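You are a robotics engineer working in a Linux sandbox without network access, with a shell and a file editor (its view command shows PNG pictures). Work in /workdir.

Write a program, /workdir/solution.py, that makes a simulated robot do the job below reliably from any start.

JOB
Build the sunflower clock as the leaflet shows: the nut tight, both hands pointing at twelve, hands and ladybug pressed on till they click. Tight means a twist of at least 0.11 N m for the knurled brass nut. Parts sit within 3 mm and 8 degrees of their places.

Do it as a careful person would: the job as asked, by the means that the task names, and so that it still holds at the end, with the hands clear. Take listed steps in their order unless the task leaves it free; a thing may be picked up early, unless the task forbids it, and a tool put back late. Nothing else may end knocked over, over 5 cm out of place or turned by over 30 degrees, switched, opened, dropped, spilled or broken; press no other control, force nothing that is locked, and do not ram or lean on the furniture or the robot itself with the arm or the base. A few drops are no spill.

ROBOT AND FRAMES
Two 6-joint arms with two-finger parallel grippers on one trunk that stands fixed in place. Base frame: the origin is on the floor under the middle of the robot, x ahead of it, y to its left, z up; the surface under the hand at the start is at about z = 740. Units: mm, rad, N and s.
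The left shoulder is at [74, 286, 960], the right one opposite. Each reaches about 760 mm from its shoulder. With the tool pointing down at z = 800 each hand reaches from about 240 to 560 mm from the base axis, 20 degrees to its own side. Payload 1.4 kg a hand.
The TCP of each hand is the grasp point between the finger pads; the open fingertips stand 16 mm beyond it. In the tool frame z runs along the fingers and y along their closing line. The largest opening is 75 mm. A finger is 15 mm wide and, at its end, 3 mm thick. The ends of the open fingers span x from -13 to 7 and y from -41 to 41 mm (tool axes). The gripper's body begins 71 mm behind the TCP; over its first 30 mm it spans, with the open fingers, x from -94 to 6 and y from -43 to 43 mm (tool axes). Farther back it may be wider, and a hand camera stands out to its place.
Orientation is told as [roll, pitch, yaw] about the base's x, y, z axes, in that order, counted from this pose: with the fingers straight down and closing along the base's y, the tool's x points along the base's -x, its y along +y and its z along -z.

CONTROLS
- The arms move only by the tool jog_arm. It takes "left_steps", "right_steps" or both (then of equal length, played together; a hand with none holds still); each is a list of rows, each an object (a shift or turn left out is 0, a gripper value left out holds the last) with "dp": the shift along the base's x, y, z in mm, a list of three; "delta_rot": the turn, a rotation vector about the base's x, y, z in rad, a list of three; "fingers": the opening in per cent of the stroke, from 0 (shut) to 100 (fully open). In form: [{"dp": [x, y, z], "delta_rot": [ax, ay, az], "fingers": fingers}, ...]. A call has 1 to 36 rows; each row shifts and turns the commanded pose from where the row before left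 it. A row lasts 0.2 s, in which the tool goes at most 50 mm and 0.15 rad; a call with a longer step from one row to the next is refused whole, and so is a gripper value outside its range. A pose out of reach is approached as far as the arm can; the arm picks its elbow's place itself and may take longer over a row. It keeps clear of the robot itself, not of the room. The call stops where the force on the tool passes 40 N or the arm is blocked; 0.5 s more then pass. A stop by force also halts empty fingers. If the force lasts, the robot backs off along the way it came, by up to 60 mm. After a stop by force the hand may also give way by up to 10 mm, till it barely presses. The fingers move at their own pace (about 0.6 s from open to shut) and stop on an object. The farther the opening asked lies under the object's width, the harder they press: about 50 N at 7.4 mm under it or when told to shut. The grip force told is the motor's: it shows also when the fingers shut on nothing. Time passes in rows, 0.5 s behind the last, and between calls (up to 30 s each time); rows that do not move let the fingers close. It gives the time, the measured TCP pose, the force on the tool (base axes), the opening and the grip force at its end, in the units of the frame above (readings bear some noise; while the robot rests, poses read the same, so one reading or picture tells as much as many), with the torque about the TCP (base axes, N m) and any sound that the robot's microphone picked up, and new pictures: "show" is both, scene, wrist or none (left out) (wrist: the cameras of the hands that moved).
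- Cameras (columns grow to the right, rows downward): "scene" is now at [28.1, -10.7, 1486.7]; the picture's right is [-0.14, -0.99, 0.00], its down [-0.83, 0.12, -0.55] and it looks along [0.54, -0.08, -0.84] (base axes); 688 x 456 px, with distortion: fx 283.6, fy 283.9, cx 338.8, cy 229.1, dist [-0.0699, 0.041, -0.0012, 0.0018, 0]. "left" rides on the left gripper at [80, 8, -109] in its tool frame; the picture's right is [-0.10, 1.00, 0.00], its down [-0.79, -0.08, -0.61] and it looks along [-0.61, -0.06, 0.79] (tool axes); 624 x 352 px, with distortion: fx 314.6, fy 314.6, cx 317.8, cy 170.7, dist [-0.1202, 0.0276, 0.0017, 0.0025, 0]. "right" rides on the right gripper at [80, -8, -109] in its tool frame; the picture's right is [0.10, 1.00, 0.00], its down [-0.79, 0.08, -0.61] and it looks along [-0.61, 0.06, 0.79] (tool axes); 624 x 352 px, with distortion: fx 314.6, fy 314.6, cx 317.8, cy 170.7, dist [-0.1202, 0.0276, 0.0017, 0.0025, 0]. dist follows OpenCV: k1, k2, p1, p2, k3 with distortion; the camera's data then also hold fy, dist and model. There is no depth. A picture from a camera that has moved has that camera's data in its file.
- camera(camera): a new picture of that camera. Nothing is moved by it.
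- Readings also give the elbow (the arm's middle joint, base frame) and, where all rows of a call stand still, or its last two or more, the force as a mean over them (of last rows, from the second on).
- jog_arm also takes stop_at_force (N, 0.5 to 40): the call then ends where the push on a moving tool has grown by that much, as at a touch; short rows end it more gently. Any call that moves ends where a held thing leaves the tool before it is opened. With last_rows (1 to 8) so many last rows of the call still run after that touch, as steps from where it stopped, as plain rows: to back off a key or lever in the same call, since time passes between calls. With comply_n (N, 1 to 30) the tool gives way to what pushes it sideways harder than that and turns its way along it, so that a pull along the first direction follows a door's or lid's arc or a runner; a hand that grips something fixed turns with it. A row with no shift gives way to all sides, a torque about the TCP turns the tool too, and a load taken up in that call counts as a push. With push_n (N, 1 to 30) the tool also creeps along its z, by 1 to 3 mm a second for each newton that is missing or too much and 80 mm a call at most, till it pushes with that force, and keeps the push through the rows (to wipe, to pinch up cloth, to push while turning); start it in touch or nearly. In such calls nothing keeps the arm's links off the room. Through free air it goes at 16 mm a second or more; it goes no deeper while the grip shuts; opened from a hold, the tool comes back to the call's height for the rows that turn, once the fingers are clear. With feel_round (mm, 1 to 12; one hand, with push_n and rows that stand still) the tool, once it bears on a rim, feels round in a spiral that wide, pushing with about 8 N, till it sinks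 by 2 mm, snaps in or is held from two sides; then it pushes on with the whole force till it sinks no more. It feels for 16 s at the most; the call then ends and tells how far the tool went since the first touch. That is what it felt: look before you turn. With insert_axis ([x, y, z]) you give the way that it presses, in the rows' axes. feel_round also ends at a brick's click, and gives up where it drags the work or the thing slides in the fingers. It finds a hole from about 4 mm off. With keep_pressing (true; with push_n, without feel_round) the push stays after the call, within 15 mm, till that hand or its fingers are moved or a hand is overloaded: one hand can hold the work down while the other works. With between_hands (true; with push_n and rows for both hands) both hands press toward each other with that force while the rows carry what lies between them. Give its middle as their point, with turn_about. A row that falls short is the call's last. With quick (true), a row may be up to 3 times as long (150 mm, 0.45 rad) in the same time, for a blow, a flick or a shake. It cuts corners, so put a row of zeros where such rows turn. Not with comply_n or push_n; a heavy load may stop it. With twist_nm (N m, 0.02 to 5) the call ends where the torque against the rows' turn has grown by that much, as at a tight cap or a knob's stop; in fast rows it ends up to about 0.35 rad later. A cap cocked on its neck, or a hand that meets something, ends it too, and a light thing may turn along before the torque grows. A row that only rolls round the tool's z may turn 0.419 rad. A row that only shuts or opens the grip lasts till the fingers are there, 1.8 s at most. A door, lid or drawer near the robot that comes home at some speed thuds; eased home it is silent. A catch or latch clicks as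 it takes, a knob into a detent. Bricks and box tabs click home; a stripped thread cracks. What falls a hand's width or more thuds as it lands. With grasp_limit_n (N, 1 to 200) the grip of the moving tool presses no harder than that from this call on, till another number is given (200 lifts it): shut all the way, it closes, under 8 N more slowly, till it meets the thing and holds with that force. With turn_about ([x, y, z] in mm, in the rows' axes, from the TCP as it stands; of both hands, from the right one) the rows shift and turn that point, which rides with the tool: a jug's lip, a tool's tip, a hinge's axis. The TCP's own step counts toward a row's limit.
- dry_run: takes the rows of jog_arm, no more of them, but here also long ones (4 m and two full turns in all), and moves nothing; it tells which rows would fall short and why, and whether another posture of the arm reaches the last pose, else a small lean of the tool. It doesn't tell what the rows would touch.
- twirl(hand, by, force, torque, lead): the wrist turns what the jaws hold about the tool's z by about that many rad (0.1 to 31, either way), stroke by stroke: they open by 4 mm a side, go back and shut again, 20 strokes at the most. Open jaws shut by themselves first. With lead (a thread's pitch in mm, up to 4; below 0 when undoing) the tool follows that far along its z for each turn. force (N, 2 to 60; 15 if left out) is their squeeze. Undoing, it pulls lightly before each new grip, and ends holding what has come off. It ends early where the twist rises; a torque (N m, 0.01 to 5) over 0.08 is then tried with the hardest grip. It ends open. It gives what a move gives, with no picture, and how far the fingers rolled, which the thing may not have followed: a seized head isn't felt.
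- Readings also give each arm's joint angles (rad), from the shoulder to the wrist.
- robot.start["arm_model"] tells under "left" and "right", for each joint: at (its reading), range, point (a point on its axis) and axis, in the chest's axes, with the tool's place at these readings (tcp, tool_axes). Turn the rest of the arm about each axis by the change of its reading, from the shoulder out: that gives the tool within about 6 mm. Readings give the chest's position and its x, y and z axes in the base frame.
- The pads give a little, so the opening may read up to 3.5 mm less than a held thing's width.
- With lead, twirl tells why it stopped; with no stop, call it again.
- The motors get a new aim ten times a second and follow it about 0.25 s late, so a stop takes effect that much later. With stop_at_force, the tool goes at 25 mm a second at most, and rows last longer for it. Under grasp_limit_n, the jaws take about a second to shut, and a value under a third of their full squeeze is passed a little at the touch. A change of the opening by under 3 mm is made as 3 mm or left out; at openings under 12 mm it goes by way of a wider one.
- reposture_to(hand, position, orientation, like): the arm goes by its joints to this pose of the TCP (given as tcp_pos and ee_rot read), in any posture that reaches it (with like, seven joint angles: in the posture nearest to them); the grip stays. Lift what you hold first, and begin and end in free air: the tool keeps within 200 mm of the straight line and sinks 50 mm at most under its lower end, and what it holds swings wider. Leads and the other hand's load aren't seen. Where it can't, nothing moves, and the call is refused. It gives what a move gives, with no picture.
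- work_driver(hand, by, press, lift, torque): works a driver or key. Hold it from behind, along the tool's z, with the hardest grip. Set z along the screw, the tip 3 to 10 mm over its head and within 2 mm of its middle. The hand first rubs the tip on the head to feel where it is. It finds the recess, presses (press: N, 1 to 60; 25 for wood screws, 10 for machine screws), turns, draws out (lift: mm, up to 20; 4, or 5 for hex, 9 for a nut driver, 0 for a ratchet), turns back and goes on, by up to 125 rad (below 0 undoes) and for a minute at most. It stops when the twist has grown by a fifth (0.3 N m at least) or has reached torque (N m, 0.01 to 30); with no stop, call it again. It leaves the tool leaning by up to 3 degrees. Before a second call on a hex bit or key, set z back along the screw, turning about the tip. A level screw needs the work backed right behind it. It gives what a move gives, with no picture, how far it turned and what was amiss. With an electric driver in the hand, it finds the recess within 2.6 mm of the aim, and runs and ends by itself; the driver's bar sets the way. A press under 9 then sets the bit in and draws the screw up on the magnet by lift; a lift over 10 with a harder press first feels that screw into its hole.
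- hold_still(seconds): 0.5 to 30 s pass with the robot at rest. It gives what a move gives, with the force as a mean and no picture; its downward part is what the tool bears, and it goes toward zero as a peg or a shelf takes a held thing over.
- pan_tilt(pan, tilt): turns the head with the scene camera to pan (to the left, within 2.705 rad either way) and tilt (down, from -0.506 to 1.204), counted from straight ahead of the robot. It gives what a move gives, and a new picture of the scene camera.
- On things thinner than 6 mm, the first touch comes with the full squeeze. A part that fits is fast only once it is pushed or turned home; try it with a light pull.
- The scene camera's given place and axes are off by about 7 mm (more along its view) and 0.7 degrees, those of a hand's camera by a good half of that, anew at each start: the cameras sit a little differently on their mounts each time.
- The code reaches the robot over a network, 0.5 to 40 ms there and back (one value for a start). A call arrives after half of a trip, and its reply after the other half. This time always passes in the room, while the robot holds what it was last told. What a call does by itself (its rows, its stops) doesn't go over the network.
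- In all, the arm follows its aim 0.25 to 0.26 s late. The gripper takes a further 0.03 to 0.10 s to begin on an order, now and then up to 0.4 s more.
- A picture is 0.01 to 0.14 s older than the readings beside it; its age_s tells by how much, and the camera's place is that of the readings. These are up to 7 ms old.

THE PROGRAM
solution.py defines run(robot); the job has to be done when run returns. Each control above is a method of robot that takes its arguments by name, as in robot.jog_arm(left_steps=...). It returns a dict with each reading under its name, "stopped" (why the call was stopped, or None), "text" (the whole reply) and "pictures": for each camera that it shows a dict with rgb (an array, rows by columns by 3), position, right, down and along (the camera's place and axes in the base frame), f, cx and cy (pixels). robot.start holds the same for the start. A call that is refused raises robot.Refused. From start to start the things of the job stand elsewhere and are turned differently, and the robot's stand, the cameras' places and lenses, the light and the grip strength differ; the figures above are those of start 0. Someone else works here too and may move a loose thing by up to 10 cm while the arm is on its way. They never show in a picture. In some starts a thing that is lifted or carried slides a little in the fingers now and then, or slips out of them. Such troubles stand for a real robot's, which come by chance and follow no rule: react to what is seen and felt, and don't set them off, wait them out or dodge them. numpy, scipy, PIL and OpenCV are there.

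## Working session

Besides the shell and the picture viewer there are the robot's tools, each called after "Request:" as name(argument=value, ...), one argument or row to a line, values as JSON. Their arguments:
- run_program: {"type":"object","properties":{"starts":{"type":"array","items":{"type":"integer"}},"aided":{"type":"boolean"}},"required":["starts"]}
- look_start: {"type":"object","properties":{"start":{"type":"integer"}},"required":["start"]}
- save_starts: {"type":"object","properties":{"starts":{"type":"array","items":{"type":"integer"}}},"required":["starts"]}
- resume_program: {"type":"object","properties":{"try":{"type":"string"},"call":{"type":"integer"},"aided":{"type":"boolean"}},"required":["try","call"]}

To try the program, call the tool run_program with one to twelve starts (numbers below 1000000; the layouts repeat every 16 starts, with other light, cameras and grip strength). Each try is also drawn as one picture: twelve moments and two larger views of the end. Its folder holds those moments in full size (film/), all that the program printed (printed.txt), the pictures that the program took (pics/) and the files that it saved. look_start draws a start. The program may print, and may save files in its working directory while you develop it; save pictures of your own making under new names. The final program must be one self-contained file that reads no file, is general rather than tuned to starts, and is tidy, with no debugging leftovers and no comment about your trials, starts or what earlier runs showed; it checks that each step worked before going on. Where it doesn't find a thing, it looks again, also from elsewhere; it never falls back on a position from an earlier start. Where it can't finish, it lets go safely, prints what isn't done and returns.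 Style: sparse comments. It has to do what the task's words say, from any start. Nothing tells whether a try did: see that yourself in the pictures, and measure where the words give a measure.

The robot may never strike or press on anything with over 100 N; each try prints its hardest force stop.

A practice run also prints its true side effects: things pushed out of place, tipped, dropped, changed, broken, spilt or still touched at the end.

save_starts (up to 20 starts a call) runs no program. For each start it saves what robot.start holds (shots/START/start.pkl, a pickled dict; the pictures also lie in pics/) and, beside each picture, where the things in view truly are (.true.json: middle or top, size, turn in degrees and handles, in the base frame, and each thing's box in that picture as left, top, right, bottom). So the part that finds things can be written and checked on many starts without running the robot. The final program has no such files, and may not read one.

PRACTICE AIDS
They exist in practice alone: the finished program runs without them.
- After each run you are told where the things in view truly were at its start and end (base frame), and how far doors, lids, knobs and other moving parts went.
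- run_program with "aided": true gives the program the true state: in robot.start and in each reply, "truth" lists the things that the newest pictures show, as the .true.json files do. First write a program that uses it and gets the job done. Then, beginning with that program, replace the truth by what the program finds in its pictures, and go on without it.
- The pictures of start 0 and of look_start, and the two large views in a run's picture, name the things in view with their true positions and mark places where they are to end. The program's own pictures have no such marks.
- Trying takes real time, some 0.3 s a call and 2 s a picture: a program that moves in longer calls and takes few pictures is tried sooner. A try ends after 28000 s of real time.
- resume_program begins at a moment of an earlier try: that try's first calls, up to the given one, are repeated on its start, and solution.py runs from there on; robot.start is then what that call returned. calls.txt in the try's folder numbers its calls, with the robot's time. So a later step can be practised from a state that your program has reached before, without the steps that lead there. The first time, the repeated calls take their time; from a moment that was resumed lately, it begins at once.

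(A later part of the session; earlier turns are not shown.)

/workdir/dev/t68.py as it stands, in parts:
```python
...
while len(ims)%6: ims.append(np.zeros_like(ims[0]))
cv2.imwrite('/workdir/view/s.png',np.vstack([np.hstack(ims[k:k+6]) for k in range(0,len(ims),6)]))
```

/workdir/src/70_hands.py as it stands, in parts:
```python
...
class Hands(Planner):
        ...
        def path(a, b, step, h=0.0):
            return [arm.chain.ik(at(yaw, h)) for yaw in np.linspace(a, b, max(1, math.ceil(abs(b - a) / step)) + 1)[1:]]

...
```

Request:
run_program(
  starts=[160,162,168,170,172,173,174,175,161,163,167,171],
  aided=false,
)

```text
start 160: the program ran to its end; ended at 978 s after 528 calls; force stops 0; side effects: none; picture: runs/049_start160/film.png
truly, at the start (base frame, mm): green clock back middle [411.0, -200.0, 758.0], turned -90.0 degrees; black clock movement middle [497.0, -407.0, 772.0], turned -102.0 degrees; orange petal middle [262.0, 14.0, 747.0], turned -147.0 degrees; yellow petal middle [269.0, -66.0, 747.0], turned 47.0 degrees; yellow petal middle [270.0, 196.0, 747.0], turned 86.0 degrees; orange petal middle [394.0, -58.0, 747.0], turned 84.0 degrees; yellow petal middle [342.0, 83.0, 747.0], turned -99.0 degrees; yellow petal middle [650.0, 106.0, 747.0], turned -130.0 degrees; orange petal middle [291.0, 299.0, 747.0], turned 85.0 degrees; yellow petal middle [479.0, -71.0, 747.0], turned -159.0 degrees; yellow petal middle [566.0, 209.0, 747.0], turned -1.0 degrees; orange petal middle [383.0, 268.0, 747.0], turned 97.0 degrees; yellow petal middle [496.0, 26.0, 747.0], turned 123.0 degrees; yellow petal middle [420.0, 78.0, 747.0], turned -87.0 degrees; brown clock dial middle [558.0, -563.0, 771.0], turned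 -114.0 degrees; green leaf middle [277.0, -326.0, 747.0], turned -2.0 degrees
truly, at the end (base frame, mm): green clock back middle [410.0, -201.0, 758.0], turned -90.0 degrees; orange petal middle [459.0, -113.0, 763.0], turned 90.0 degrees; yellow petal middle [503.0, -278.0, 763.0], turned -60.0 degrees; yellow petal middle [536.0, -246.0, 763.0], turned -30.0 degrees; orange petal middle [459.0, -290.0, 763.0], turned -90.0 degrees; yellow petal middle [382.0, -246.0, 763.0], turned -150.0 degrees; yellow petal middle [503.0, -124.0, 763.0], turned 61.0 degrees; orange petal middle [370.0, -201.0, 763.0], turned -180.0 degrees; yellow petal middle [415.0, -124.0, 763.0], turned 120.0 degrees; yellow petal middle [536.0, -156.0, 763.0], turned 30.0 degrees; orange petal middle [548.0, -201.0, 763.0], turned 0.0 degrees; yellow petal middle [383.0, -156.0, 763.0], turned 149.0 degrees; yellow petal middle [415.0, -278.0, 763.0], turned -120.0 degrees; brown clock dial middle [459.0, -202.0, 778.0], turned -89.0 degrees; green leaf middle [314.0, -244.0, 762.0], turned -90.0 degrees; green leaf middle [314.0, -158.0, 762.0], turned 90.0 degrees

start 162: the program ran to its end; ended at 947 s after 487 calls; force stops 0; side effects: none; picture: runs/049_start162/film.png
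truly, at the start (base frame, mm): green clock back middle [411.0, -100.0, 758.0], turned -90.0 degrees; black clock movement middle [450.0, -322.0, 772.0], turned 133.0 degrees; orange petal middle [396.0, 95.0, 747.0], turned -165.0 degrees; yellow petal middle [345.0, 33.0, 747.0], turned -175.0 degrees; yellow petal middle [322.0, 400.0, 747.0], turned -15.0 degrees; orange petal middle [344.0, 320.0, 747.0], turned 114.0 degrees; yellow petal middle [267.0, 311.0, 747.0], turned 62.0 degrees; yellow petal middle [290.0, 108.0, 747.0], turned -149.0 degrees; orange petal middle [590.0, 83.0, 747.0], turned -88.0 degrees; yellow petal middle [581.0, -240.0, 747.0], turned -54.0 degrees; yellow petal middle [409.0, 197.0, 747.0], turned -95.0 degrees; orange petal middle [447.0, 24.0, 747.0], turned -175.0 degrees; yellow petal middle [575.0, 223.0, 747.0], turned -44.0 degrees; yellow petal middle [631.0, -63.0, 747.0], turned 101.0 degrees; brown clock dial middle [589.0, -478.0, 771.0], turned -101.0 degrees; green leaf middle [290.0, -297.0, 747.0], turned -107.0 degrees
truly, at the end (base frame, mm): green clock back middle [410.0, -100.0, 758.0], turned -90.0 degrees; black clock movement middle [459.0, -100.0, 780.0], turned -91.0 degrees; orange petal middle [370.0, -99.0, 763.0], turned 180.0 degrees; yellow petal middle [415.0, -177.0, 763.0], turned -120.0 degrees; yellow petal middle [415.0, -23.0, 763.0], turned 120.0 degrees; orange petal middle [460.0, -11.0, 763.0], turned 90.0 degrees; yellow petal middle [504.0, -23.0, 763.0], turned 60.0 degrees; yellow petal middle [382.0, -144.0, 763.0], turned -150.0 degrees; orange petal middle [548.0, -101.0, 763.0], turned 0.0 degrees; yellow petal middle [536.0, -56.0, 763.0], turned 29.0 degrees; yellow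 petal middle [383.0, -55.0, 763.0], turned 150.0 degrees; orange petal middle [459.0, -189.0, 763.0], turned -90.0 degrees; yellow petal middle [503.0, -178.0, 763.0], turned -61.0 degrees; yellow petal middle [536.0, -145.0, 763.0], turned -30.0 degrees; brown clock dial middle [459.0, -100.0, 778.0], turned -90.0 degrees; green leaf middle [315.0, -143.0, 762.0], turned -90.0 degrees

start 168: the program ran to its end; ended at 1093 s after 560 calls; force stops 0; side effects: none; picture: runs/049_start168/film.png
truly, at the start (base frame, mm): green clock back middle [485.0, -79.0, 758.0], turned -90.0 degrees; black clock movement middle [531.0, -255.0, 772.0], turned -69.0 degrees; orange petal middle [612.0, 78.0, 747.0], turned 117.0 degrees; yellow petal middle [526.0, 129.0, 747.0], turned -135.0 degrees; yellow petal middle [361.0, 390.0, 747.0], turned -135.0 degrees; orange petal middle [497.0, 334.0, 747.0], turned 16.0 degrees; yellow petal middle [638.0, 210.0, 747.0], turned 151.0 degrees; yellow petal middle [535.0, 398.0, 747.0], turned -168.0 degrees; orange petal middle [422.0, 146.0, 747.0], turned -17.0 degrees; yellow petal middle [499.0, 217.0, 747.0], turned 85.0 degrees; yellow petal middle [349.0, 199.0, 747.0], turned -97.0 degrees; orange petal middle [695.0, -23.0, 747.0], turned 88.0 degrees; yellow petal middle [449.0, 427.0, 747.0], turned -117.0 degrees; yellow petal middle [675.0, -154.0, 747.0], turned -52.0 degrees; brown clock dial middle [675.0, -415.0, 771.0], turned -80.0 degrees; green leaf middle [375.0, -266.0, 747.0], turned -25.0 degrees
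truly, at the end (base frame, mm): green clock back middle [429.0, -102.0, 758.0], turned -140.0 degrees; black clock movement middle [460.0, -140.0, 780.0], turned -140.0 degrees; orange petal middle [403.0, -72.0, 763.0], turned 132.0 degrees; yellow petal middle [430.0, -223.0, 763.0], turned -110.0 degrees; yellow petal middle [476.0, -227.0, 763.0], turned -80.0 degrees; orange petal middle [392.0, -196.0, 763.0], turned -140.0 degrees; yellow petal middle [548.0, -124.0, 763.0], turned 10.0 degrees; yellow petal middle [445.0, -52.0, 763.0], turned 100.0 degrees; orange petal middle [528.0, -82.0, 763.0], turned 40.0 degrees; yellow petal middle [491.0, -56.0, 763.0], turned 70.0 degrees; yellow petal middle [373.0, -154.0, 763.0], turned -171.0 degrees; orange petal middle [518.0, -207.0, 763.0], turned -50.0 degrees; yellow petal middle [377.0, -109.0, 763.0], turned 160.0 degrees; yellow petal middle [544.0, -170.0, 763.0], turned -21.0 degrees; brown clock dial middle [460.0, -140.0, 778.0], turned -138.0 degrees; green leaf middle [400.0, -1.0, 762.0], turned 40.0 degrees

start 170: the program ran to its end; ended at 1045 s after 533 calls; force stops 0; side effects: none; picture: runs/049_start170/film.png
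truly, at the start (base frame, mm): green clock back middle [461.0, -100.0, 758.0], turned -90.0 degrees; black clock movement middle [663.0, -135.0, 772.0], turned 135.0 degrees; orange petal middle [374.0, 59.0, 747.0], turned 156.0 degrees; yellow petal middle [381.0, 174.0, 747.0], turned 100.0 degrees; yellow petal middle [400.0, 390.0, 747.0], turned 172.0 degrees; orange petal middle [593.0, 331.0, 747.0], turned 97.0 degrees; yellow petal middle [300.0, 208.0, 747.0], turned 33.0 degrees; yellow petal middle [357.0, 311.0, 747.0], turned 25.0 degrees; orange petal middle [661.0, -34.0, 747.0], turned 42.0 degrees; yellow petal middle [500.0, 119.0, 747.0], turned -103.0 degrees; yellow petal middle [511.0, 328.0, 747.0], turned -108.0 degrees; orange petal middle [571.0, 127.0, 747.0], turned -97.0 degrees; yellow petal middle [531.0, 232.0, 747.0], turned 27.0 degrees; yellow petal middle [664.0, 97.0, 747.0], turned 78.0 degrees; brown clock dial middle [649.0, -461.0, 771.0], turned -86.0 degrees; green leaf middle [313.0, -383.0, 747.0], turned 152.0 degrees
truly, at the end (base frame, mm): green clock back middle [418.0, -86.0, 758.0], turned -139.0 degrees; orange petal middle [382.0, -181.0, 763.0], turned -140.0 degrees; yellow petal middle [534.0, -153.0, 763.0], turned -20.0 degrees; yellow petal middle [434.0, -36.0, 763.0], turned 100.0 degrees; orange petal middle [517.0, -65.0, 763.0], turned 41.0 degrees; yellow petal middle [537.0, -107.0, 763.0], turned 10.0 degrees; yellow petal middle [363.0, -139.0, 763.0], turned -170.0 degrees; orange petal middle [508.0, -190.0, 763.0], turned -48.0 degrees; yellow petal middle [480.0, -39.0, 763.0], turned 70.0 degrees; yellow petal middle [366.0, -94.0, 763.0], turned 161.0 degrees; orange petal middle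 [391.0, -56.0, 763.0], turned 133.0 degrees; yellow petal middle [466.0, -211.0, 763.0], turned -80.0 degrees; yellow petal middle [420.0, -207.0, 763.0], turned -110.0 degrees; brown clock dial middle [450.0, -124.0, 778.0], turned -140.0 degrees; green leaf middle [388.0, 15.0, 762.0], turned 41.0 degrees; green leaf middle [323.0, -42.0, 762.0], turned -139.0 degrees
Trying again: the yellow petal isn't where it was.

start 172: the program ran to its end; ended at 1015 s after 529 calls; force stops 0; side effects: none; picture: runs/049_start172/film.png
truly, at the start (base frame, mm): green clock back middle [509.0, -62.0, 758.0], turned -5.0 degrees; black clock movement middle [517.0, -256.0, 772.0], turned -96.0 degrees; orange petal middle [318.0, -75.0, 747.0], turned -28.0 degrees; yellow petal middle [280.0, 445.0, 747.0], turned -136.0 degrees; yellow petal middle [281.0, 114.0, 747.0], turned 63.0 degrees; orange petal middle [414.0, 142.0, 747.0], turned 124.0 degrees; yellow petal middle [323.0, 16.0, 747.0], turned 10.0 degrees; yellow petal middle [499.0, 451.0, 747.0], turned 84.0 degrees; orange petal middle [627.0, 230.0, 747.0], turned 110.0 degrees; yellow petal middle [507.0, 146.0, 747.0], turned -91.0 degrees; yellow petal middle [329.0, 253.0, 747.0], turned 84.0 degrees; orange petal middle [442.0, 365.0, 747.0], turned 75.0 degrees; yellow petal middle [512.0, 248.0, 747.0], turned -157.0 degrees; yellow petal middle [592.0, 134.0, 747.0], turned 53.0 degrees; brown clock dial middle [587.0, -419.0, 771.0], turned -106.0 degrees; green leaf middle [293.0, -151.0, 747.0], turned -170.0 degrees
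truly, at the end (base frame, mm): green clock back middle [457.0, -155.0, 758.0], turned -5.0 degrees; black clock movement middle [461.0, -106.0, 780.0], turned -6.0 degrees; orange petal middle [453.0, -195.0, 763.0], turned -95.0 degrees; yellow petal middle [410.0, -179.0, 763.0], turned -125.0 degrees; yellow petal middle [534.0, -157.0, 763.0], turned -35.0 degrees; orange petal middle [373.0, -98.0, 763.0], turned 175.0 degrees; yellow petal middle [498.0, -186.0, 763.0], turned -65.0 degrees; yellow petal middle [541.0, -68.0, 763.0], turned 25.0 degrees; orange petal middle [549.0, -113.0, 763.0], turned -5.0 degrees; yellow petal middle [423.0, -26.0, 763.0], turned 115.0 degrees; yellow petal middle [380.0, -143.0, 763.0], turned -155.0 degrees; orange petal middle [468.0, -18.0, 763.0], turned 85.0 degrees; yellow petal middle [388.0, -55.0, 763.0], turned 145.0 degrees; yellow petal middle [512.0, -33.0, 763.0], turned 56.0 degrees; brown clock dial middle [461.0, -106.0, 778.0], turned -5.0 degrees; green leaf middle [406.0, -247.0, 762.0], turned 175.0 degrees

start 173: the program ran to its end; ended at 1269 s after 721 calls; force stops 0; side effects: none; picture: runs/049_start173/film.png
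truly, at the start (base frame, mm): green clock back middle [440.0, -137.0, 758.0], turned -91.0 degrees; black clock movement middle [496.0, -278.0, 772.0], turned -91.0 degrees; orange petal middle [485.0, 120.0, 747.0], turned -83.0 degrees; yellow petal middle [401.0, 187.0, 747.0], turned -99.0 degrees; yellow petal middle [639.0, 399.0, 747.0], turned 120.0 degrees; orange petal middle [521.0, 15.0, 747.0], turned 103.0 degrees; yellow petal middle [347.0, 305.0, 747.0], turned 90.0 degrees; yellow petal middle [398.0, 81.0, 747.0], turned -84.0 degrees; orange petal middle [577.0, 105.0, 747.0], turned -5.0 degrees; yellow petal middle [662.0, -111.0, 747.0], turned 104.0 degrees; yellow petal middle [570.0, 313.0, 747.0], turned 30.0 degrees; orange petal middle [448.0, 372.0, 747.0], turned 113.0 degrees; yellow petal middle [612.0, 223.0, 747.0], turned 134.0 degrees; yellow petal middle [637.0, 27.0, 747.0], turned 150.0 degrees; brown clock dial middle [578.0, -463.0, 771.0], turned -71.0 degrees; green leaf middle [318.0, -299.0, 747.0], turned -15.0 degrees
truly, at the end (base frame, mm): green clock back middle [461.0, -134.0, 758.0], turned -90.0 degrees; black clock movement middle [510.0, -135.0, 780.0], turned -90.0 degrees; orange petal middle [421.0, -134.0, 763.0], turned 180.0 degrees; yellow petal middle [554.0, -212.0, 763.0], turned -61.0 degrees; yellow petal middle [555.0, -57.0, 763.0], turned 61.0 degrees; orange petal middle [511.0, -46.0, 763.0], turned 90.0 degrees; yellow petal middle [434.0, -90.0, 763.0], turned 150.0 degrees; yellow petal middle [433.0, -178.0, 763.0], turned -151.0 degrees; orange petal middle [510.0, -223.0, 763.0], turned -91.0 degrees; yellow petal middle [587.0, -179.0, 763.0], turned -31.0 degrees; yellow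 petal middle [465.0, -211.0, 763.0], turned -121.0 degrees; orange petal middle [599.0, -135.0, 763.0], turned -1.0 degrees; yellow petal middle [466.0, -58.0, 763.0], turned 120.0 degrees; yellow petal middle [588.0, -90.0, 763.0], turned 30.0 degrees; brown clock dial middle [510.0, -135.0, 778.0], turned -89.0 degrees; green leaf middle [365.0, -177.0, 762.0], turned -90.0 degrees
Trying again: the clock isn't where it was.
Trying again: the orange petal isn't under the fingers.

start 174: the program ran to its end; ended at 946 s after 499 calls; force stops 0; side effects: none; picture: runs/049_start174/film.png
truly, at the start (base frame, mm): green clock back middle [461.0, -150.0, 758.0], turned -90.0 degrees; black clock movement middle [480.0, -355.0, 772.0], turned -20.0 degrees; orange petal middle [283.0, 1.0, 747.0], turned 56.0 degrees; yellow petal middle [382.0, 176.0, 747.0], turned -88.0 degrees; yellow petal middle [302.0, 104.0, 747.0], turned -73.0 degrees; orange petal middle [457.0, -274.0, 747.0], turned -168.0 degrees; yellow petal middle [321.0, 279.0, 747.0], turned 24.0 degrees; yellow petal middle [475.0, 288.0, 747.0], turned -109.0 degrees; orange petal middle [462.0, 94.0, 747.0], turned -164.0 degrees; yellow petal middle [556.0, 44.0, 747.0], turned 110.0 degrees; yellow petal middle [402.0, -1.0, 747.0], turned -83.0 degrees; orange petal middle [639.0, 137.0, 747.0], turned 26.0 degrees; yellow petal middle [550.0, 144.0, 747.0], turned 108.0 degrees; yellow petal middle [658.0, -99.0, 747.0], turned 92.0 degrees; brown clock dial middle [596.0, -513.0, 771.0], turned -88.0 degrees; green leaf middle [317.0, -380.0, 747.0], turned 162.0 degrees
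truly, at the end (base frame, mm): green clock back middle [460.0, -152.0, 758.0], turned -90.0 degrees; black clock movement middle [509.0, -152.0, 780.0], turned -91.0 degrees; orange petal middle [509.0, -241.0, 763.0], turned -90.0 degrees; yellow petal middle [464.0, -229.0, 763.0], turned -119.0 degrees; yellow petal middle [432.0, -196.0, 763.0], turned -150.0 degrees; orange petal middle [509.0, -63.0, 763.0], turned 90.0 degrees; yellow petal middle [586.0, -108.0, 763.0], turned 30.0 degrees; yellow petal middle [465.0, -75.0, 763.0], turned 120.0 degrees; orange petal middle [420.0, -152.0, 763.0], turned 180.0 degrees; yellow petal middle [553.0, -75.0, 763.0], turned 62.0 degrees; yellow petal middle [553.0, -229.0, 763.0], turned -60.0 degrees; orange petal middle [598.0, -152.0, 763.0], turned -1.0 degrees; yellow petal middle [432.0, -107.0, 763.0], turned 150.0 degrees; yellow petal middle [585.0, -197.0, 763.0], turned -30.0 degrees; brown clock dial middle [508.0, -152.0, 778.0], turned -90.0 degrees; green leaf middle [364.0, -195.0, 762.0], turned -90.0 degrees

start 175: the program ran to its end; ended at 1140 s after 596 calls; force stops 1, the hardest at 40 N; side effects: none; picture: runs/049_start175/film.png
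truly, at the start (base frame, mm): green clock back middle [505.0, -150.0, 758.0], turned -89.0 degrees; black clock movement middle [620.0, -298.0, 772.0], turned -130.0 degrees; orange petal middle [634.0, 219.0, 747.0], turned -136.0 degrees; yellow petal middle [377.0, 43.0, 747.0], turned -41.0 degrees; yellow petal middle [407.0, 350.0, 747.0], turned -39.0 degrees; orange petal middle [463.0, 7.0, 747.0], turned -66.0 degrees; yellow petal middle [383.0, 157.0, 747.0], turned 3.0 degrees; yellow petal middle [402.0, 247.0, 747.0], turned -82.0 degrees; orange petal middle [708.0, 89.0, 747.0], turned -40.0 degrees; yellow petal middle [607.0, 55.0, 747.0], turned 34.0 degrees; yellow petal middle [533.0, 242.0, 747.0], turned 94.0 degrees; orange petal middle [556.0, 144.0, 747.0], turned 105.0 degrees; yellow petal middle [514.0, 361.0, 747.0], turned -163.0 degrees; yellow petal middle [466.0, 134.0, 747.0], turned -124.0 degrees; brown clock dial middle [747.0, -462.0, 771.0], turned -119.0 degrees; green leaf middle [391.0, -318.0, 747.0], turned -71.0 degrees
truly, at the end (base frame, mm): green clock back middle [486.0, -196.0, 758.0], turned -141.0 degrees; black clock movement middle [517.0, -234.0, 780.0], turned -142.0 degrees; orange petal middle [447.0, -289.0, 763.0], turned -142.0 degrees; yellow petal middle [530.0, -322.0, 763.0], turned -82.0 degrees; yellow petal middle [605.0, -220.0, 763.0], turned 9.0 degrees; orange petal middle [462.0, -165.0, 763.0], turned 128.0 degrees; yellow petal middle [600.0, -266.0, 763.0], turned -22.0 degrees; yellow petal middle [429.0, -247.0, 763.0], turned -172.0 degrees; orange petal middle [572.0, -304.0, 763.0], turned -52.0 degrees; yellow petal middle [434.0, -201.0, 763.0], turned 158.0 degrees;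 yellow petal middle [549.0, -152.0, 763.0], turned 69.0 degrees; orange petal middle [586.0, -179.0, 763.0], turned 39.0 degrees; yellow petal middle [504.0, -146.0, 763.0], turned 99.0 degrees; yellow petal middle [485.0, -317.0, 763.0], turned -112.0 degrees; brown clock dial middle [517.0, -234.0, 778.0], turned -142.0 degrees; green leaf middle [393.0, -148.0, 762.0], turned -141.0 degrees

start 161: the program ran to its end; ended at 1026 s after 529 calls; force stops 0; side effects: none; picture: runs/049_start161/film.png
truly, at the start (base frame, mm): green clock back middle [380.0, -193.0, 758.0], turned -90.0 degrees; black clock movement middle [555.0, -401.0, 772.0], turned 110.0 degrees; orange petal middle [313.0, -16.0, 747.0], turned -62.0 degrees; yellow petal middle [418.0, 298.0, 747.0], turned 5.0 degrees; yellow petal middle [368.0, 79.0, 747.0], turned -15.0 degrees; orange petal middle [607.0, -53.0, 747.0], turned 157.0 degrees; yellow petal middle [284.0, 118.0, 747.0], turned -59.0 degrees; yellow petal middle [461.0, -58.0, 747.0], turned 166.0 degrees; orange petal middle [566.0, -240.0, 747.0], turned -120.0 degrees; yellow petal middle [486.0, 79.0, 747.0], turned -82.0 degrees; yellow petal middle [328.0, 239.0, 747.0], turned -139.0 degrees; orange petal middle [242.0, -8.0, 747.0], turned 79.0 degrees; yellow petal middle [591.0, 162.0, 747.0], turned 169.0 degrees; yellow petal middle [592.0, 47.0, 747.0], turned -151.0 degrees; brown clock dial middle [514.0, -603.0, 771.0], turned -96.0 degrees; green leaf middle [283.0, -399.0, 747.0], turned -115.0 degrees
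truly, at the end (base frame, mm): green clock back middle [396.0, -196.0, 758.0], turned -90.0 degrees; black clock movement middle [445.0, -196.0, 780.0], turned -92.0 degrees; orange petal middle [444.0, -285.0, 763.0], turned -91.0 degrees; yellow petal middle [522.0, -242.0, 763.0], turned -31.0 degrees; yellow petal middle [400.0, -273.0, 763.0], turned -121.0 degrees; orange petal middle [445.0, -108.0, 763.0], turned 90.0 degrees; yellow petal middle [488.0, -274.0, 763.0], turned -61.0 degrees; yellow petal middle [367.0, -240.0, 763.0], turned -151.0 degrees; orange petal middle [356.0, -195.0, 763.0], turned 179.0 degrees; yellow petal middle [522.0, -152.0, 763.0], turned 30.0 degrees; yellow petal middle [402.0, -119.0, 763.0], turned 119.0 degrees; orange petal middle [534.0, -197.0, 763.0], turned -1.0 degrees; yellow petal middle [369.0, -151.0, 763.0], turned 149.0 degrees; yellow petal middle [490.0, -120.0, 763.0], turned 60.0 degrees; brown clock dial middle [445.0, -197.0, 778.0], turned -91.0 degrees; green leaf middle [300.0, -238.0, 762.0], turned -90.0 degrees

start 163: the program ran to its end; ended at 988 s after 508 calls; force stops 0; side effects: none; picture: runs/049_start163/film.png
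truly, at the start (base frame, mm): green clock back middle [405.0, -208.0, 758.0], turned -89.0 degrees; black clock movement middle [438.0, -396.0, 772.0], turned -90.0 degrees; orange petal middle [322.0, -70.0, 747.0], turned 31.0 degrees; yellow petal middle [645.0, 156.0, 747.0], turned 122.0 degrees; yellow petal middle [263.0, 241.0, 747.0], turned 27.0 degrees; orange petal middle [475.0, -64.0, 747.0], turned 132.0 degrees; yellow petal middle [274.0, 141.0, 747.0], turned -77.0 degrees; yellow petal middle [389.0, 265.0, 747.0], turned 84.0 degrees; orange petal middle [550.0, 101.0, 747.0], turned -10.0 degrees; yellow petal middle [601.0, 7.0, 747.0], turned 60.0 degrees; yellow petal middle [479.0, 246.0, 747.0], turned -7.0 degrees; orange petal middle [451.0, 89.0, 747.0], turned -151.0 degrees; yellow petal middle [362.0, 84.0, 747.0], turned 97.0 degrees; yellow petal middle [599.0, -181.0, 747.0], turned -45.0 degrees; brown clock dial middle [544.0, -575.0, 771.0], turned -122.0 degrees; green leaf middle [281.0, -438.0, 747.0], turned 52.0 degrees
truly, at the end (base frame, mm): green clock back middle [404.0, -209.0, 758.0], turned -90.0 degrees; black clock movement middle [454.0, -209.0, 780.0], turned -90.0 degrees; orange petal middle [453.0, -120.0, 763.0], turned 90.0 degrees; yellow petal middle [375.0, -165.0, 763.0], turned 150.0 degrees; yellow petal middle [498.0, -285.0, 763.0], turned -60.0 degrees; orange petal middle [453.0, -297.0, 763.0], turned -90.0 degrees; yellow petal middle [376.0, -253.0, 763.0], turned -150.0 degrees; yellow petal middle [409.0, -132.0, 763.0], turned 119.0 degrees; orange petal middle [542.0, -208.0, 763.0], turned 0.0 degrees; yellow petal middle [409.0, -286.0, 763.0], turned -120.0 degrees; yellow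 petal middle [530.0, -164.0, 763.0], turned 30.0 degrees; orange petal middle [364.0, -209.0, 763.0], turned 180.0 degrees; yellow petal middle [497.0, -131.0, 763.0], turned 60.0 degrees; yellow petal middle [530.0, -253.0, 763.0], turned -30.0 degrees; brown clock dial middle [453.0, -209.0, 778.0], turned -89.0 degrees; green leaf middle [309.0, -253.0, 762.0], turned -90.0 degrees
Trying again: the orange petal isn't under the fingers.

start 167: the program ran to its end; ended at 1268 s after 638 calls; force stops 0; side effects: none; picture: runs/049_start167/film.png
truly, at the start (base frame, mm): green clock back middle [446.0, -117.0, 758.0], turned -107.0 degrees; black clock movement middle [478.0, -354.0, 772.0], turned -77.0 degrees; orange petal middle [382.0, 92.0, 747.0], turned -136.0 degrees; yellow petal middle [587.0, 260.0, 747.0], turned -86.0 degrees; yellow petal middle [362.0, 447.0, 747.0], turned 36.0 degrees; orange petal middle [475.0, 122.0, 747.0], turned -8.0 degrees; yellow petal middle [458.0, 296.0, 747.0], turned -77.0 degrees; yellow petal middle [670.0, 116.0, 747.0], turned -3.0 degrees; orange petal middle [372.0, 343.0, 747.0], turned 56.0 degrees; yellow petal middle [581.0, 83.0, 747.0], turned 96.0 degrees; yellow petal middle [506.0, 376.0, 747.0], turned -177.0 degrees; orange petal middle [437.0, 201.0, 747.0], turned -61.0 degrees; yellow petal middle [663.0, -150.0, 747.0], turned -24.0 degrees; yellow petal middle [674.0, 11.0, 747.0], turned 171.0 degrees; brown clock dial middle [570.0, -491.0, 771.0], turned -93.0 degrees; green leaf middle [329.0, -335.0, 747.0], turned 138.0 degrees
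truly, at the end (base frame, mm): green clock back middle [445.0, -125.0, 758.0], turned -109.0 degrees; black clock movement middle [491.0, -141.0, 780.0], turned -109.0 degrees; orange petal middle [407.0, -113.0, 763.0], turned 161.0 degrees; yellow petal middle [509.0, -228.0, 763.0], turned -79.0 degrees; yellow petal middle [550.0, -207.0, 763.0], turned -48.0 degrees; orange petal middle [520.0, -57.0, 763.0], turned 71.0 degrees; yellow petal middle [474.0, -54.0, 763.0], turned 101.0 degrees; yellow petal middle [404.0, -159.0, 763.0], turned -169.0 degrees; orange petal middle [575.0, -169.0, 763.0], turned -18.0 degrees; yellow petal middle [578.0, -123.0, 763.0], turned 12.0 degrees; yellow petal middle [433.0, -74.0, 763.0], turned 131.0 degrees; orange petal middle [463.0, -225.0, 763.0], turned -108.0 degrees; yellow petal middle [558.0, -82.0, 763.0], turned 41.0 degrees; yellow petal middle [425.0, -200.0, 763.0], turned -139.0 degrees; brown clock dial middle [491.0, -142.0, 778.0], turned -106.0 degrees; green leaf middle [340.0, -136.0, 762.0], turned -109.0 degrees
Trying again: the orange petal isn't under the fingers.
Trying again: the fingers missed the yellow petal.
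Trying again: the fingers don't get down to their place.

start 171: the program ran to its end; ended at 1275 s after 604 calls; force stops 0; side effects: none; picture: runs/049_start171/film.png
truly, at the start (base frame, mm): green clock back middle [511.0, -100.0, 758.0], turned -90.0 degrees; black clock movement middle [530.0, -318.0, 772.0], turned -119.0 degrees; orange petal middle [339.0, -115.0, 747.0], turned -91.0 degrees; yellow petal middle [392.0, 124.0, 747.0], turned 175.0 degrees; yellow petal middle [413.0, 295.0, 747.0], turned -174.0 degrees; orange petal middle [490.0, 271.0, 747.0], turned 81.0 degrees; yellow petal middle [415.0, 52.0, 747.0], turned 103.0 degrees; yellow petal middle [576.0, 414.0, 747.0], turned 4.0 degrees; orange petal middle [511.0, 39.0, 747.0], turned 57.0 degrees; yellow petal middle [698.0, 43.0, 747.0], turned 58.0 degrees; yellow petal middle [566.0, 344.0, 747.0], turned -146.0 degrees; orange petal middle [670.0, 240.0, 747.0], turned 156.0 degrees; yellow petal middle [566.0, 169.0, 747.0], turned 57.0 degrees; yellow petal middle [610.0, 49.0, 747.0], turned -113.0 degrees; brown clock dial middle [604.0, -471.0, 771.0], turned -92.0 degrees; green leaf middle [331.0, -219.0, 747.0], turned -68.0 degrees
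truly, at the end (base frame, mm): green clock back middle [435.0, -121.0, 758.0], turned -141.0 degrees; black clock movement middle [466.0, -159.0, 780.0], turned -142.0 degrees; orange petal middle [409.0, -91.0, 763.0], turned 130.0 degrees; yellow petal middle [480.0, -247.0, 763.0], turned -81.0 degrees; yellow petal middle [452.0, -71.0, 763.0], turned 99.0 degrees; orange petal middle [397.0, -215.0, 763.0], turned -141.0 degrees; yellow petal middle [497.0, -76.0, 763.0], turned 69.0 degrees; yellow petal middle [378.0, -173.0, 763.0], turned -171.0 degrees; orange petal middle [534.0, -103.0, 763.0], turned 39.0 degrees; yellow petal middle [548.0, -191.0, 763.0], turned -21.0 degrees; yellow petal middle [383.0, -127.0, 763.0], turned 159.0 degrees; orange petal middle [521.0, -228.0, 763.0], turned -51.0 degrees; yellow petal middle [434.0, -242.0, 763.0], turned -111.0 degrees; yellow petal middle [553.0, -146.0, 763.0], turned 9.0 degrees; brown clock dial middle [465.0, -159.0, 778.0], turned -140.0 degrees; green leaf middle [341.0, -74.0, 762.0], turned -141.0 degrees
Trying again: the right arm was stopped: stopped in row 5 (right hand): the held thing left the tool; the commanded pose is now the measured one.
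Trying again: the dial isn't where it was.
Trying again: the dial isn't where it was.
```

```bash
cd /workdir && ls runs/049_start171 runs/049_start171/film && ls runs/049_start171/pics | tail -8 && head -c 1500 runs/049_start171/calls.txt && echo ... && tail -n 25 runs/049_start171/calls.txt | cut -c1-260 && cat runs/049_start171/printed.txt
```

```text
runs/049_start171:
calls.txt
film
film.png
pics
printed.txt
solution.py

runs/049_start171/film:
00_0s.png
01_46s.png
02_84s.png
03_152s.png
04_244s.png
05_343s.png
06_535s.png
07_703s.png
08_807s.png
09_909s.png
10_1079s.png
11_1275s.png
641_right.json
641_right.png
642_right.json
642_right.png
649_right.json
649_right.png
656_right.json
656_right.png
1 4.6 s jog_arm
2 6.9 s jog_arm
3 8.3 s pan_tilt
4 10.1 s jog_arm
5 11.4 s pan_tilt
6 20.3 s pan_tilt
7 24.8 s pan_tilt
8 32.7 s jog_arm
9 36.0 s jog_arm
10 38.7 s jog_arm
11 41.9 s jog_arm
12 46.1 s jog_arm
13 48.6 s jog_arm
14 50.0 s jog_arm
15 51.6 s jog_arm
16 54.5 s jog_arm
17 55.9 s jog_arm
18 57.0 s jog_arm
19 58.1 s jog_arm
20 58.8 s jog_arm
21 60.1 s jog_arm
22 60.8 s jog_arm
23 61.9 s jog_arm
24 62.8 s jog_arm
25 64.0 s jog_arm
26 65.7 s jog_arm
27 66.8 s jog_arm
28 68.2 s jog_arm
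29 69.5 s jog_arm
30 75.3 s jog_arm
31 77.4 s jog_arm
32 78.8 s jog_arm
33 80.0 s jog_arm
34 84.1 s jog_arm
35 85.4 s jog_arm
36 86.3 s jog_arm
37 87.6 s jog_arm
38 88.3 s jog_arm
39 89.5 s jog_arm
40 90.4 s jog_arm
41 91.8 s jog_arm
42 92.8 s jog_arm
43 94.1 s jog_arm
44 101.2 s jog_arm
45 103.0 s jog_arm
46 104.4 s jog_arm
47 106.0 s jog_arm
48 110.5 s jog_arm
49 111.9 s jog_arm
50 112.9 s jog_arm
51 114.2 s jog_arm
52 117.8 s jog_arm
53 119.4 s jog_arm
54 120.8 s jog_arm
55 122.3 s jog_arm
56 126.3 s jog_arm
57 127.4 s jog_arm
58 128.4 s jog_arm
59 129.7 s jog_arm
60 130.9 s jog_arm
61 134.6 s jog_arm
62 136.7 s jog_arm
63 138.1 s jog_arm
64 139.1 s jog_arm
65 140.6 s jog_arm
66 143.0 s jog_arm
67 144.3 s jog_arm
68 145.2 s jog_arm
69 146.0 s jog_arm
70 147.2 s jog_arm
71 147.9 s jog_arm
72 149.2 s jog_arm
73 150.3 s jog_arm
74 151.8 s jog_arm
75 152.8 s jog_arm
76 154.2 s jog_arm
77 160.4 s jog_arm
78 165.0 s jog_arm
79 167.7 s jog_arm
80 170.8 s jog_arm
81 173.5 s jog_arm
82 178.4 s j...
580 1227.4 s jog_arm
581 1232.0 s jog_arm
582 1233.9 s jog_arm
583 1234.9 s jog_arm
584 1236.2 s jog_arm
585 1240.0 s jog_arm
586 1242.0 s jog_arm
587 1243.6 s jog_arm
588 1244.8 s jog_arm
589 1251.5 s jog_arm
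590 1253.1 s jog_arm
591 1254.2 s jog_arm
592 1254.9 s jog_arm
593 1255.9 s jog_arm
594 1256.8 s jog_arm
595 1257.8 s jog_arm
596 1258.7 s jog_arm
597 1259.5 s jog_arm
598 1261.4 s jog_arm
599 1263.0 s jog_arm
600 1264.5 s jog_arm
601 1266.9 s jog_arm
602 1267.8 s jog_arm
603 1269.2 s jog_arm
604 1275.4 s jog_arm
Trying again: the right arm was stopped: stopped in row 5 (right hand): the held thing left the tool; the commanded pose is now the measured one.
Trying again: the dial isn't where it was.
Trying again: the dial isn't where it was.
```

View /workdir/runs/049_start171/film.png

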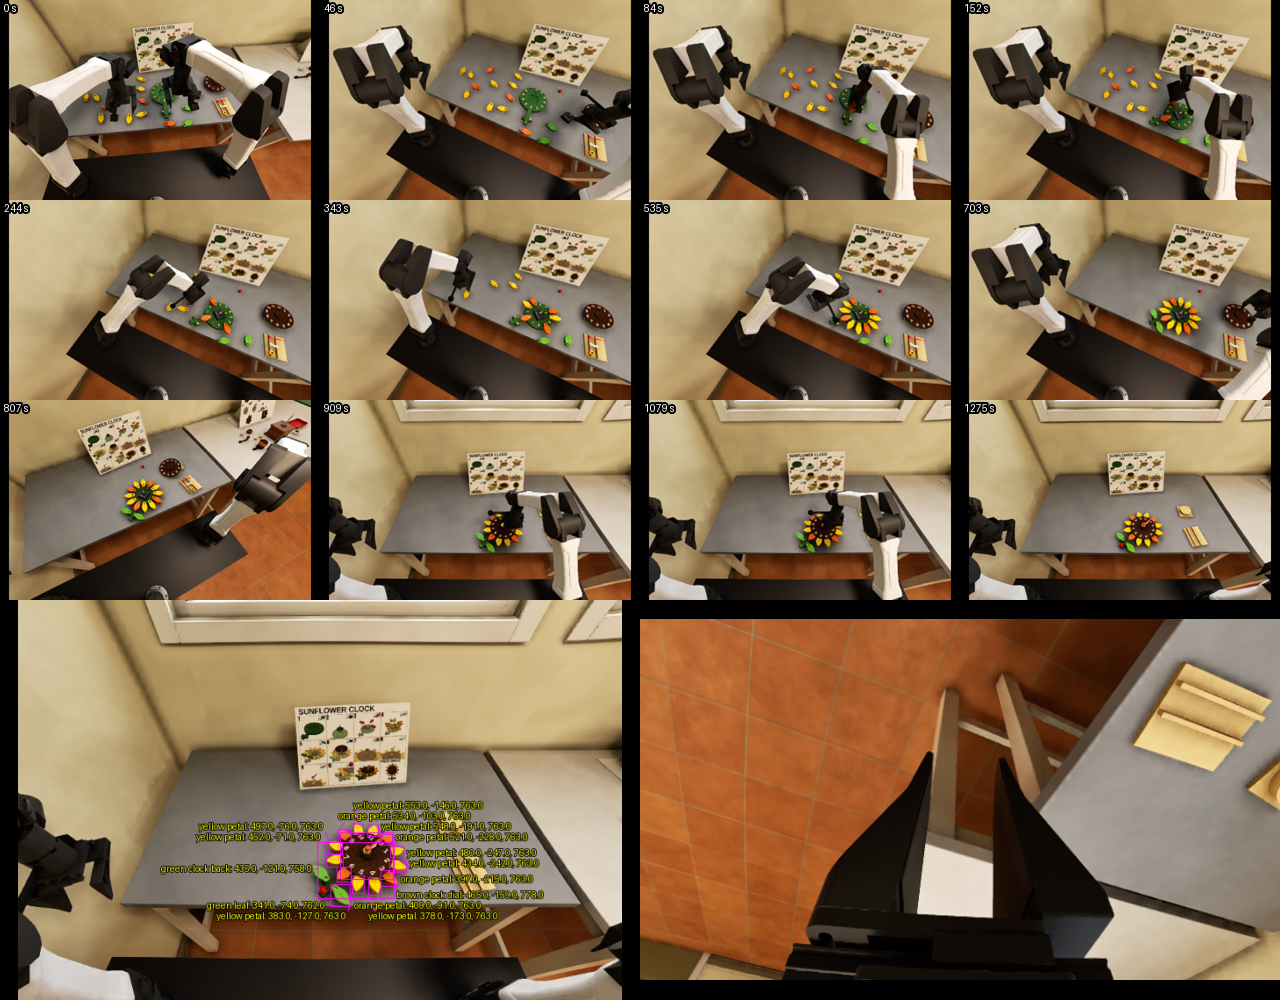

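```bash
cd /workdir && cat runs/049_start171/pics/656_right.json; echo; for s in 160 175; do ls runs/049_start$s/pics | grep png | wc -l; ls runs/049_start$s/pics | grep png | tail -24 | tr '\n' ' '; echo; done; grep -v 'jog_arm$' runs/049_start175/calls.txt | cut -c1-250 | head -20
```

```text
{"position": [407.5, -88.0, 923.2], "right": [-0.7427, -0.6695, -0.0167], "down": [-0.5319, 0.5745, 0.6221], "along": [-0.4069, 0.4709, -0.7829], "f": 314.6, "cx": 317.8, "cy": 170.7, "fy": 314.6, "dist": [-0.1202, 0.0276, 0.0017, 0.0025, 0], "model": "radial", "age_s": 0.022}
200
510_right.png 511_right.png 521_right.png 527_right.png 528_right.png 529_right.png 531_right.png 532_right.png 533_right.png 541_right.png 547_right.png 548_right.png 549_right.png 551_right.png 554_right.png 555_right.png 558_right.png 559_right.png 560_right.png 562_right.png 563_right.png 564_right.png 573_right.png 579_right.png 
226
539_right.png 545_right.png 588_right.png 589_right.png 590_right.png 592_right.png 593_right.png 594_right.png 605_right.png 610_right.png 611_right.png 612_right.png 614_right.png 615_right.png 616_right.png 625_right.png 631_right.png 632_right.png 633_right.png 635_right.png 636_right.png 637_right.png 644_right.png 650_right.png 
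3 7.0 s pan_tilt
5 9.8 s pan_tilt
```

```bash
cd /workdir && cat > dev/ends.py <<'E'
# after-press wrist pictures of final-build tries: ends.py RUN...
import sys,glob,os,cv2,numpy as np
rows=[]
for r in sys.argv[1:]:
    d=glob.glob('/workdir/runs/'+r+'*')[0]
    fs=sorted((int(os.path.basename(f).split('_')[0]),f) for f in glob.glob(d+'/pics/*t.png'))
    n=[a for a,_ in fs]
    pick=[i for i in range(2,len(n)) if 4<=n[i]-n[i-1]<=8 and 4<=n[i-1]-n[i-2]<=16 and (i==len(n)-1 or n[i+1]-n[i]<=3)][-3:]
    ims=[]
    for i in pick:
        im=cv2.imread(fs[i][1]);im=(255*(im/255.)**.75).astype(np.uint8)
        im=cv2.resize(im[0:260,130:500],None,fx=1.5,fy=1.5,interpolation=cv2.INTER_CUBIC)
        cv2.putText(im,r[-3:]+':%d'%n[i],(4,18),0,.6,(0,255,255),2);ims.append(im)
    rows.append(np.hstack(ims))
cv2.imwrite('/workdir/view/s.png',np.vstack(rows))
E
python dev/ends.py 049_start160 049_start162 049_start168 049_start170 && cp view/s.png view/e1.png; python dev/ends.py 049_start172 049_start173 049_start174 049_start175 && cp view/s.png view/e2.png; python dev/ends.py 049_start161 049_start163 049_start167 049_start171 && cp view/s.png view/e3.png
```

```text
(no output)
```

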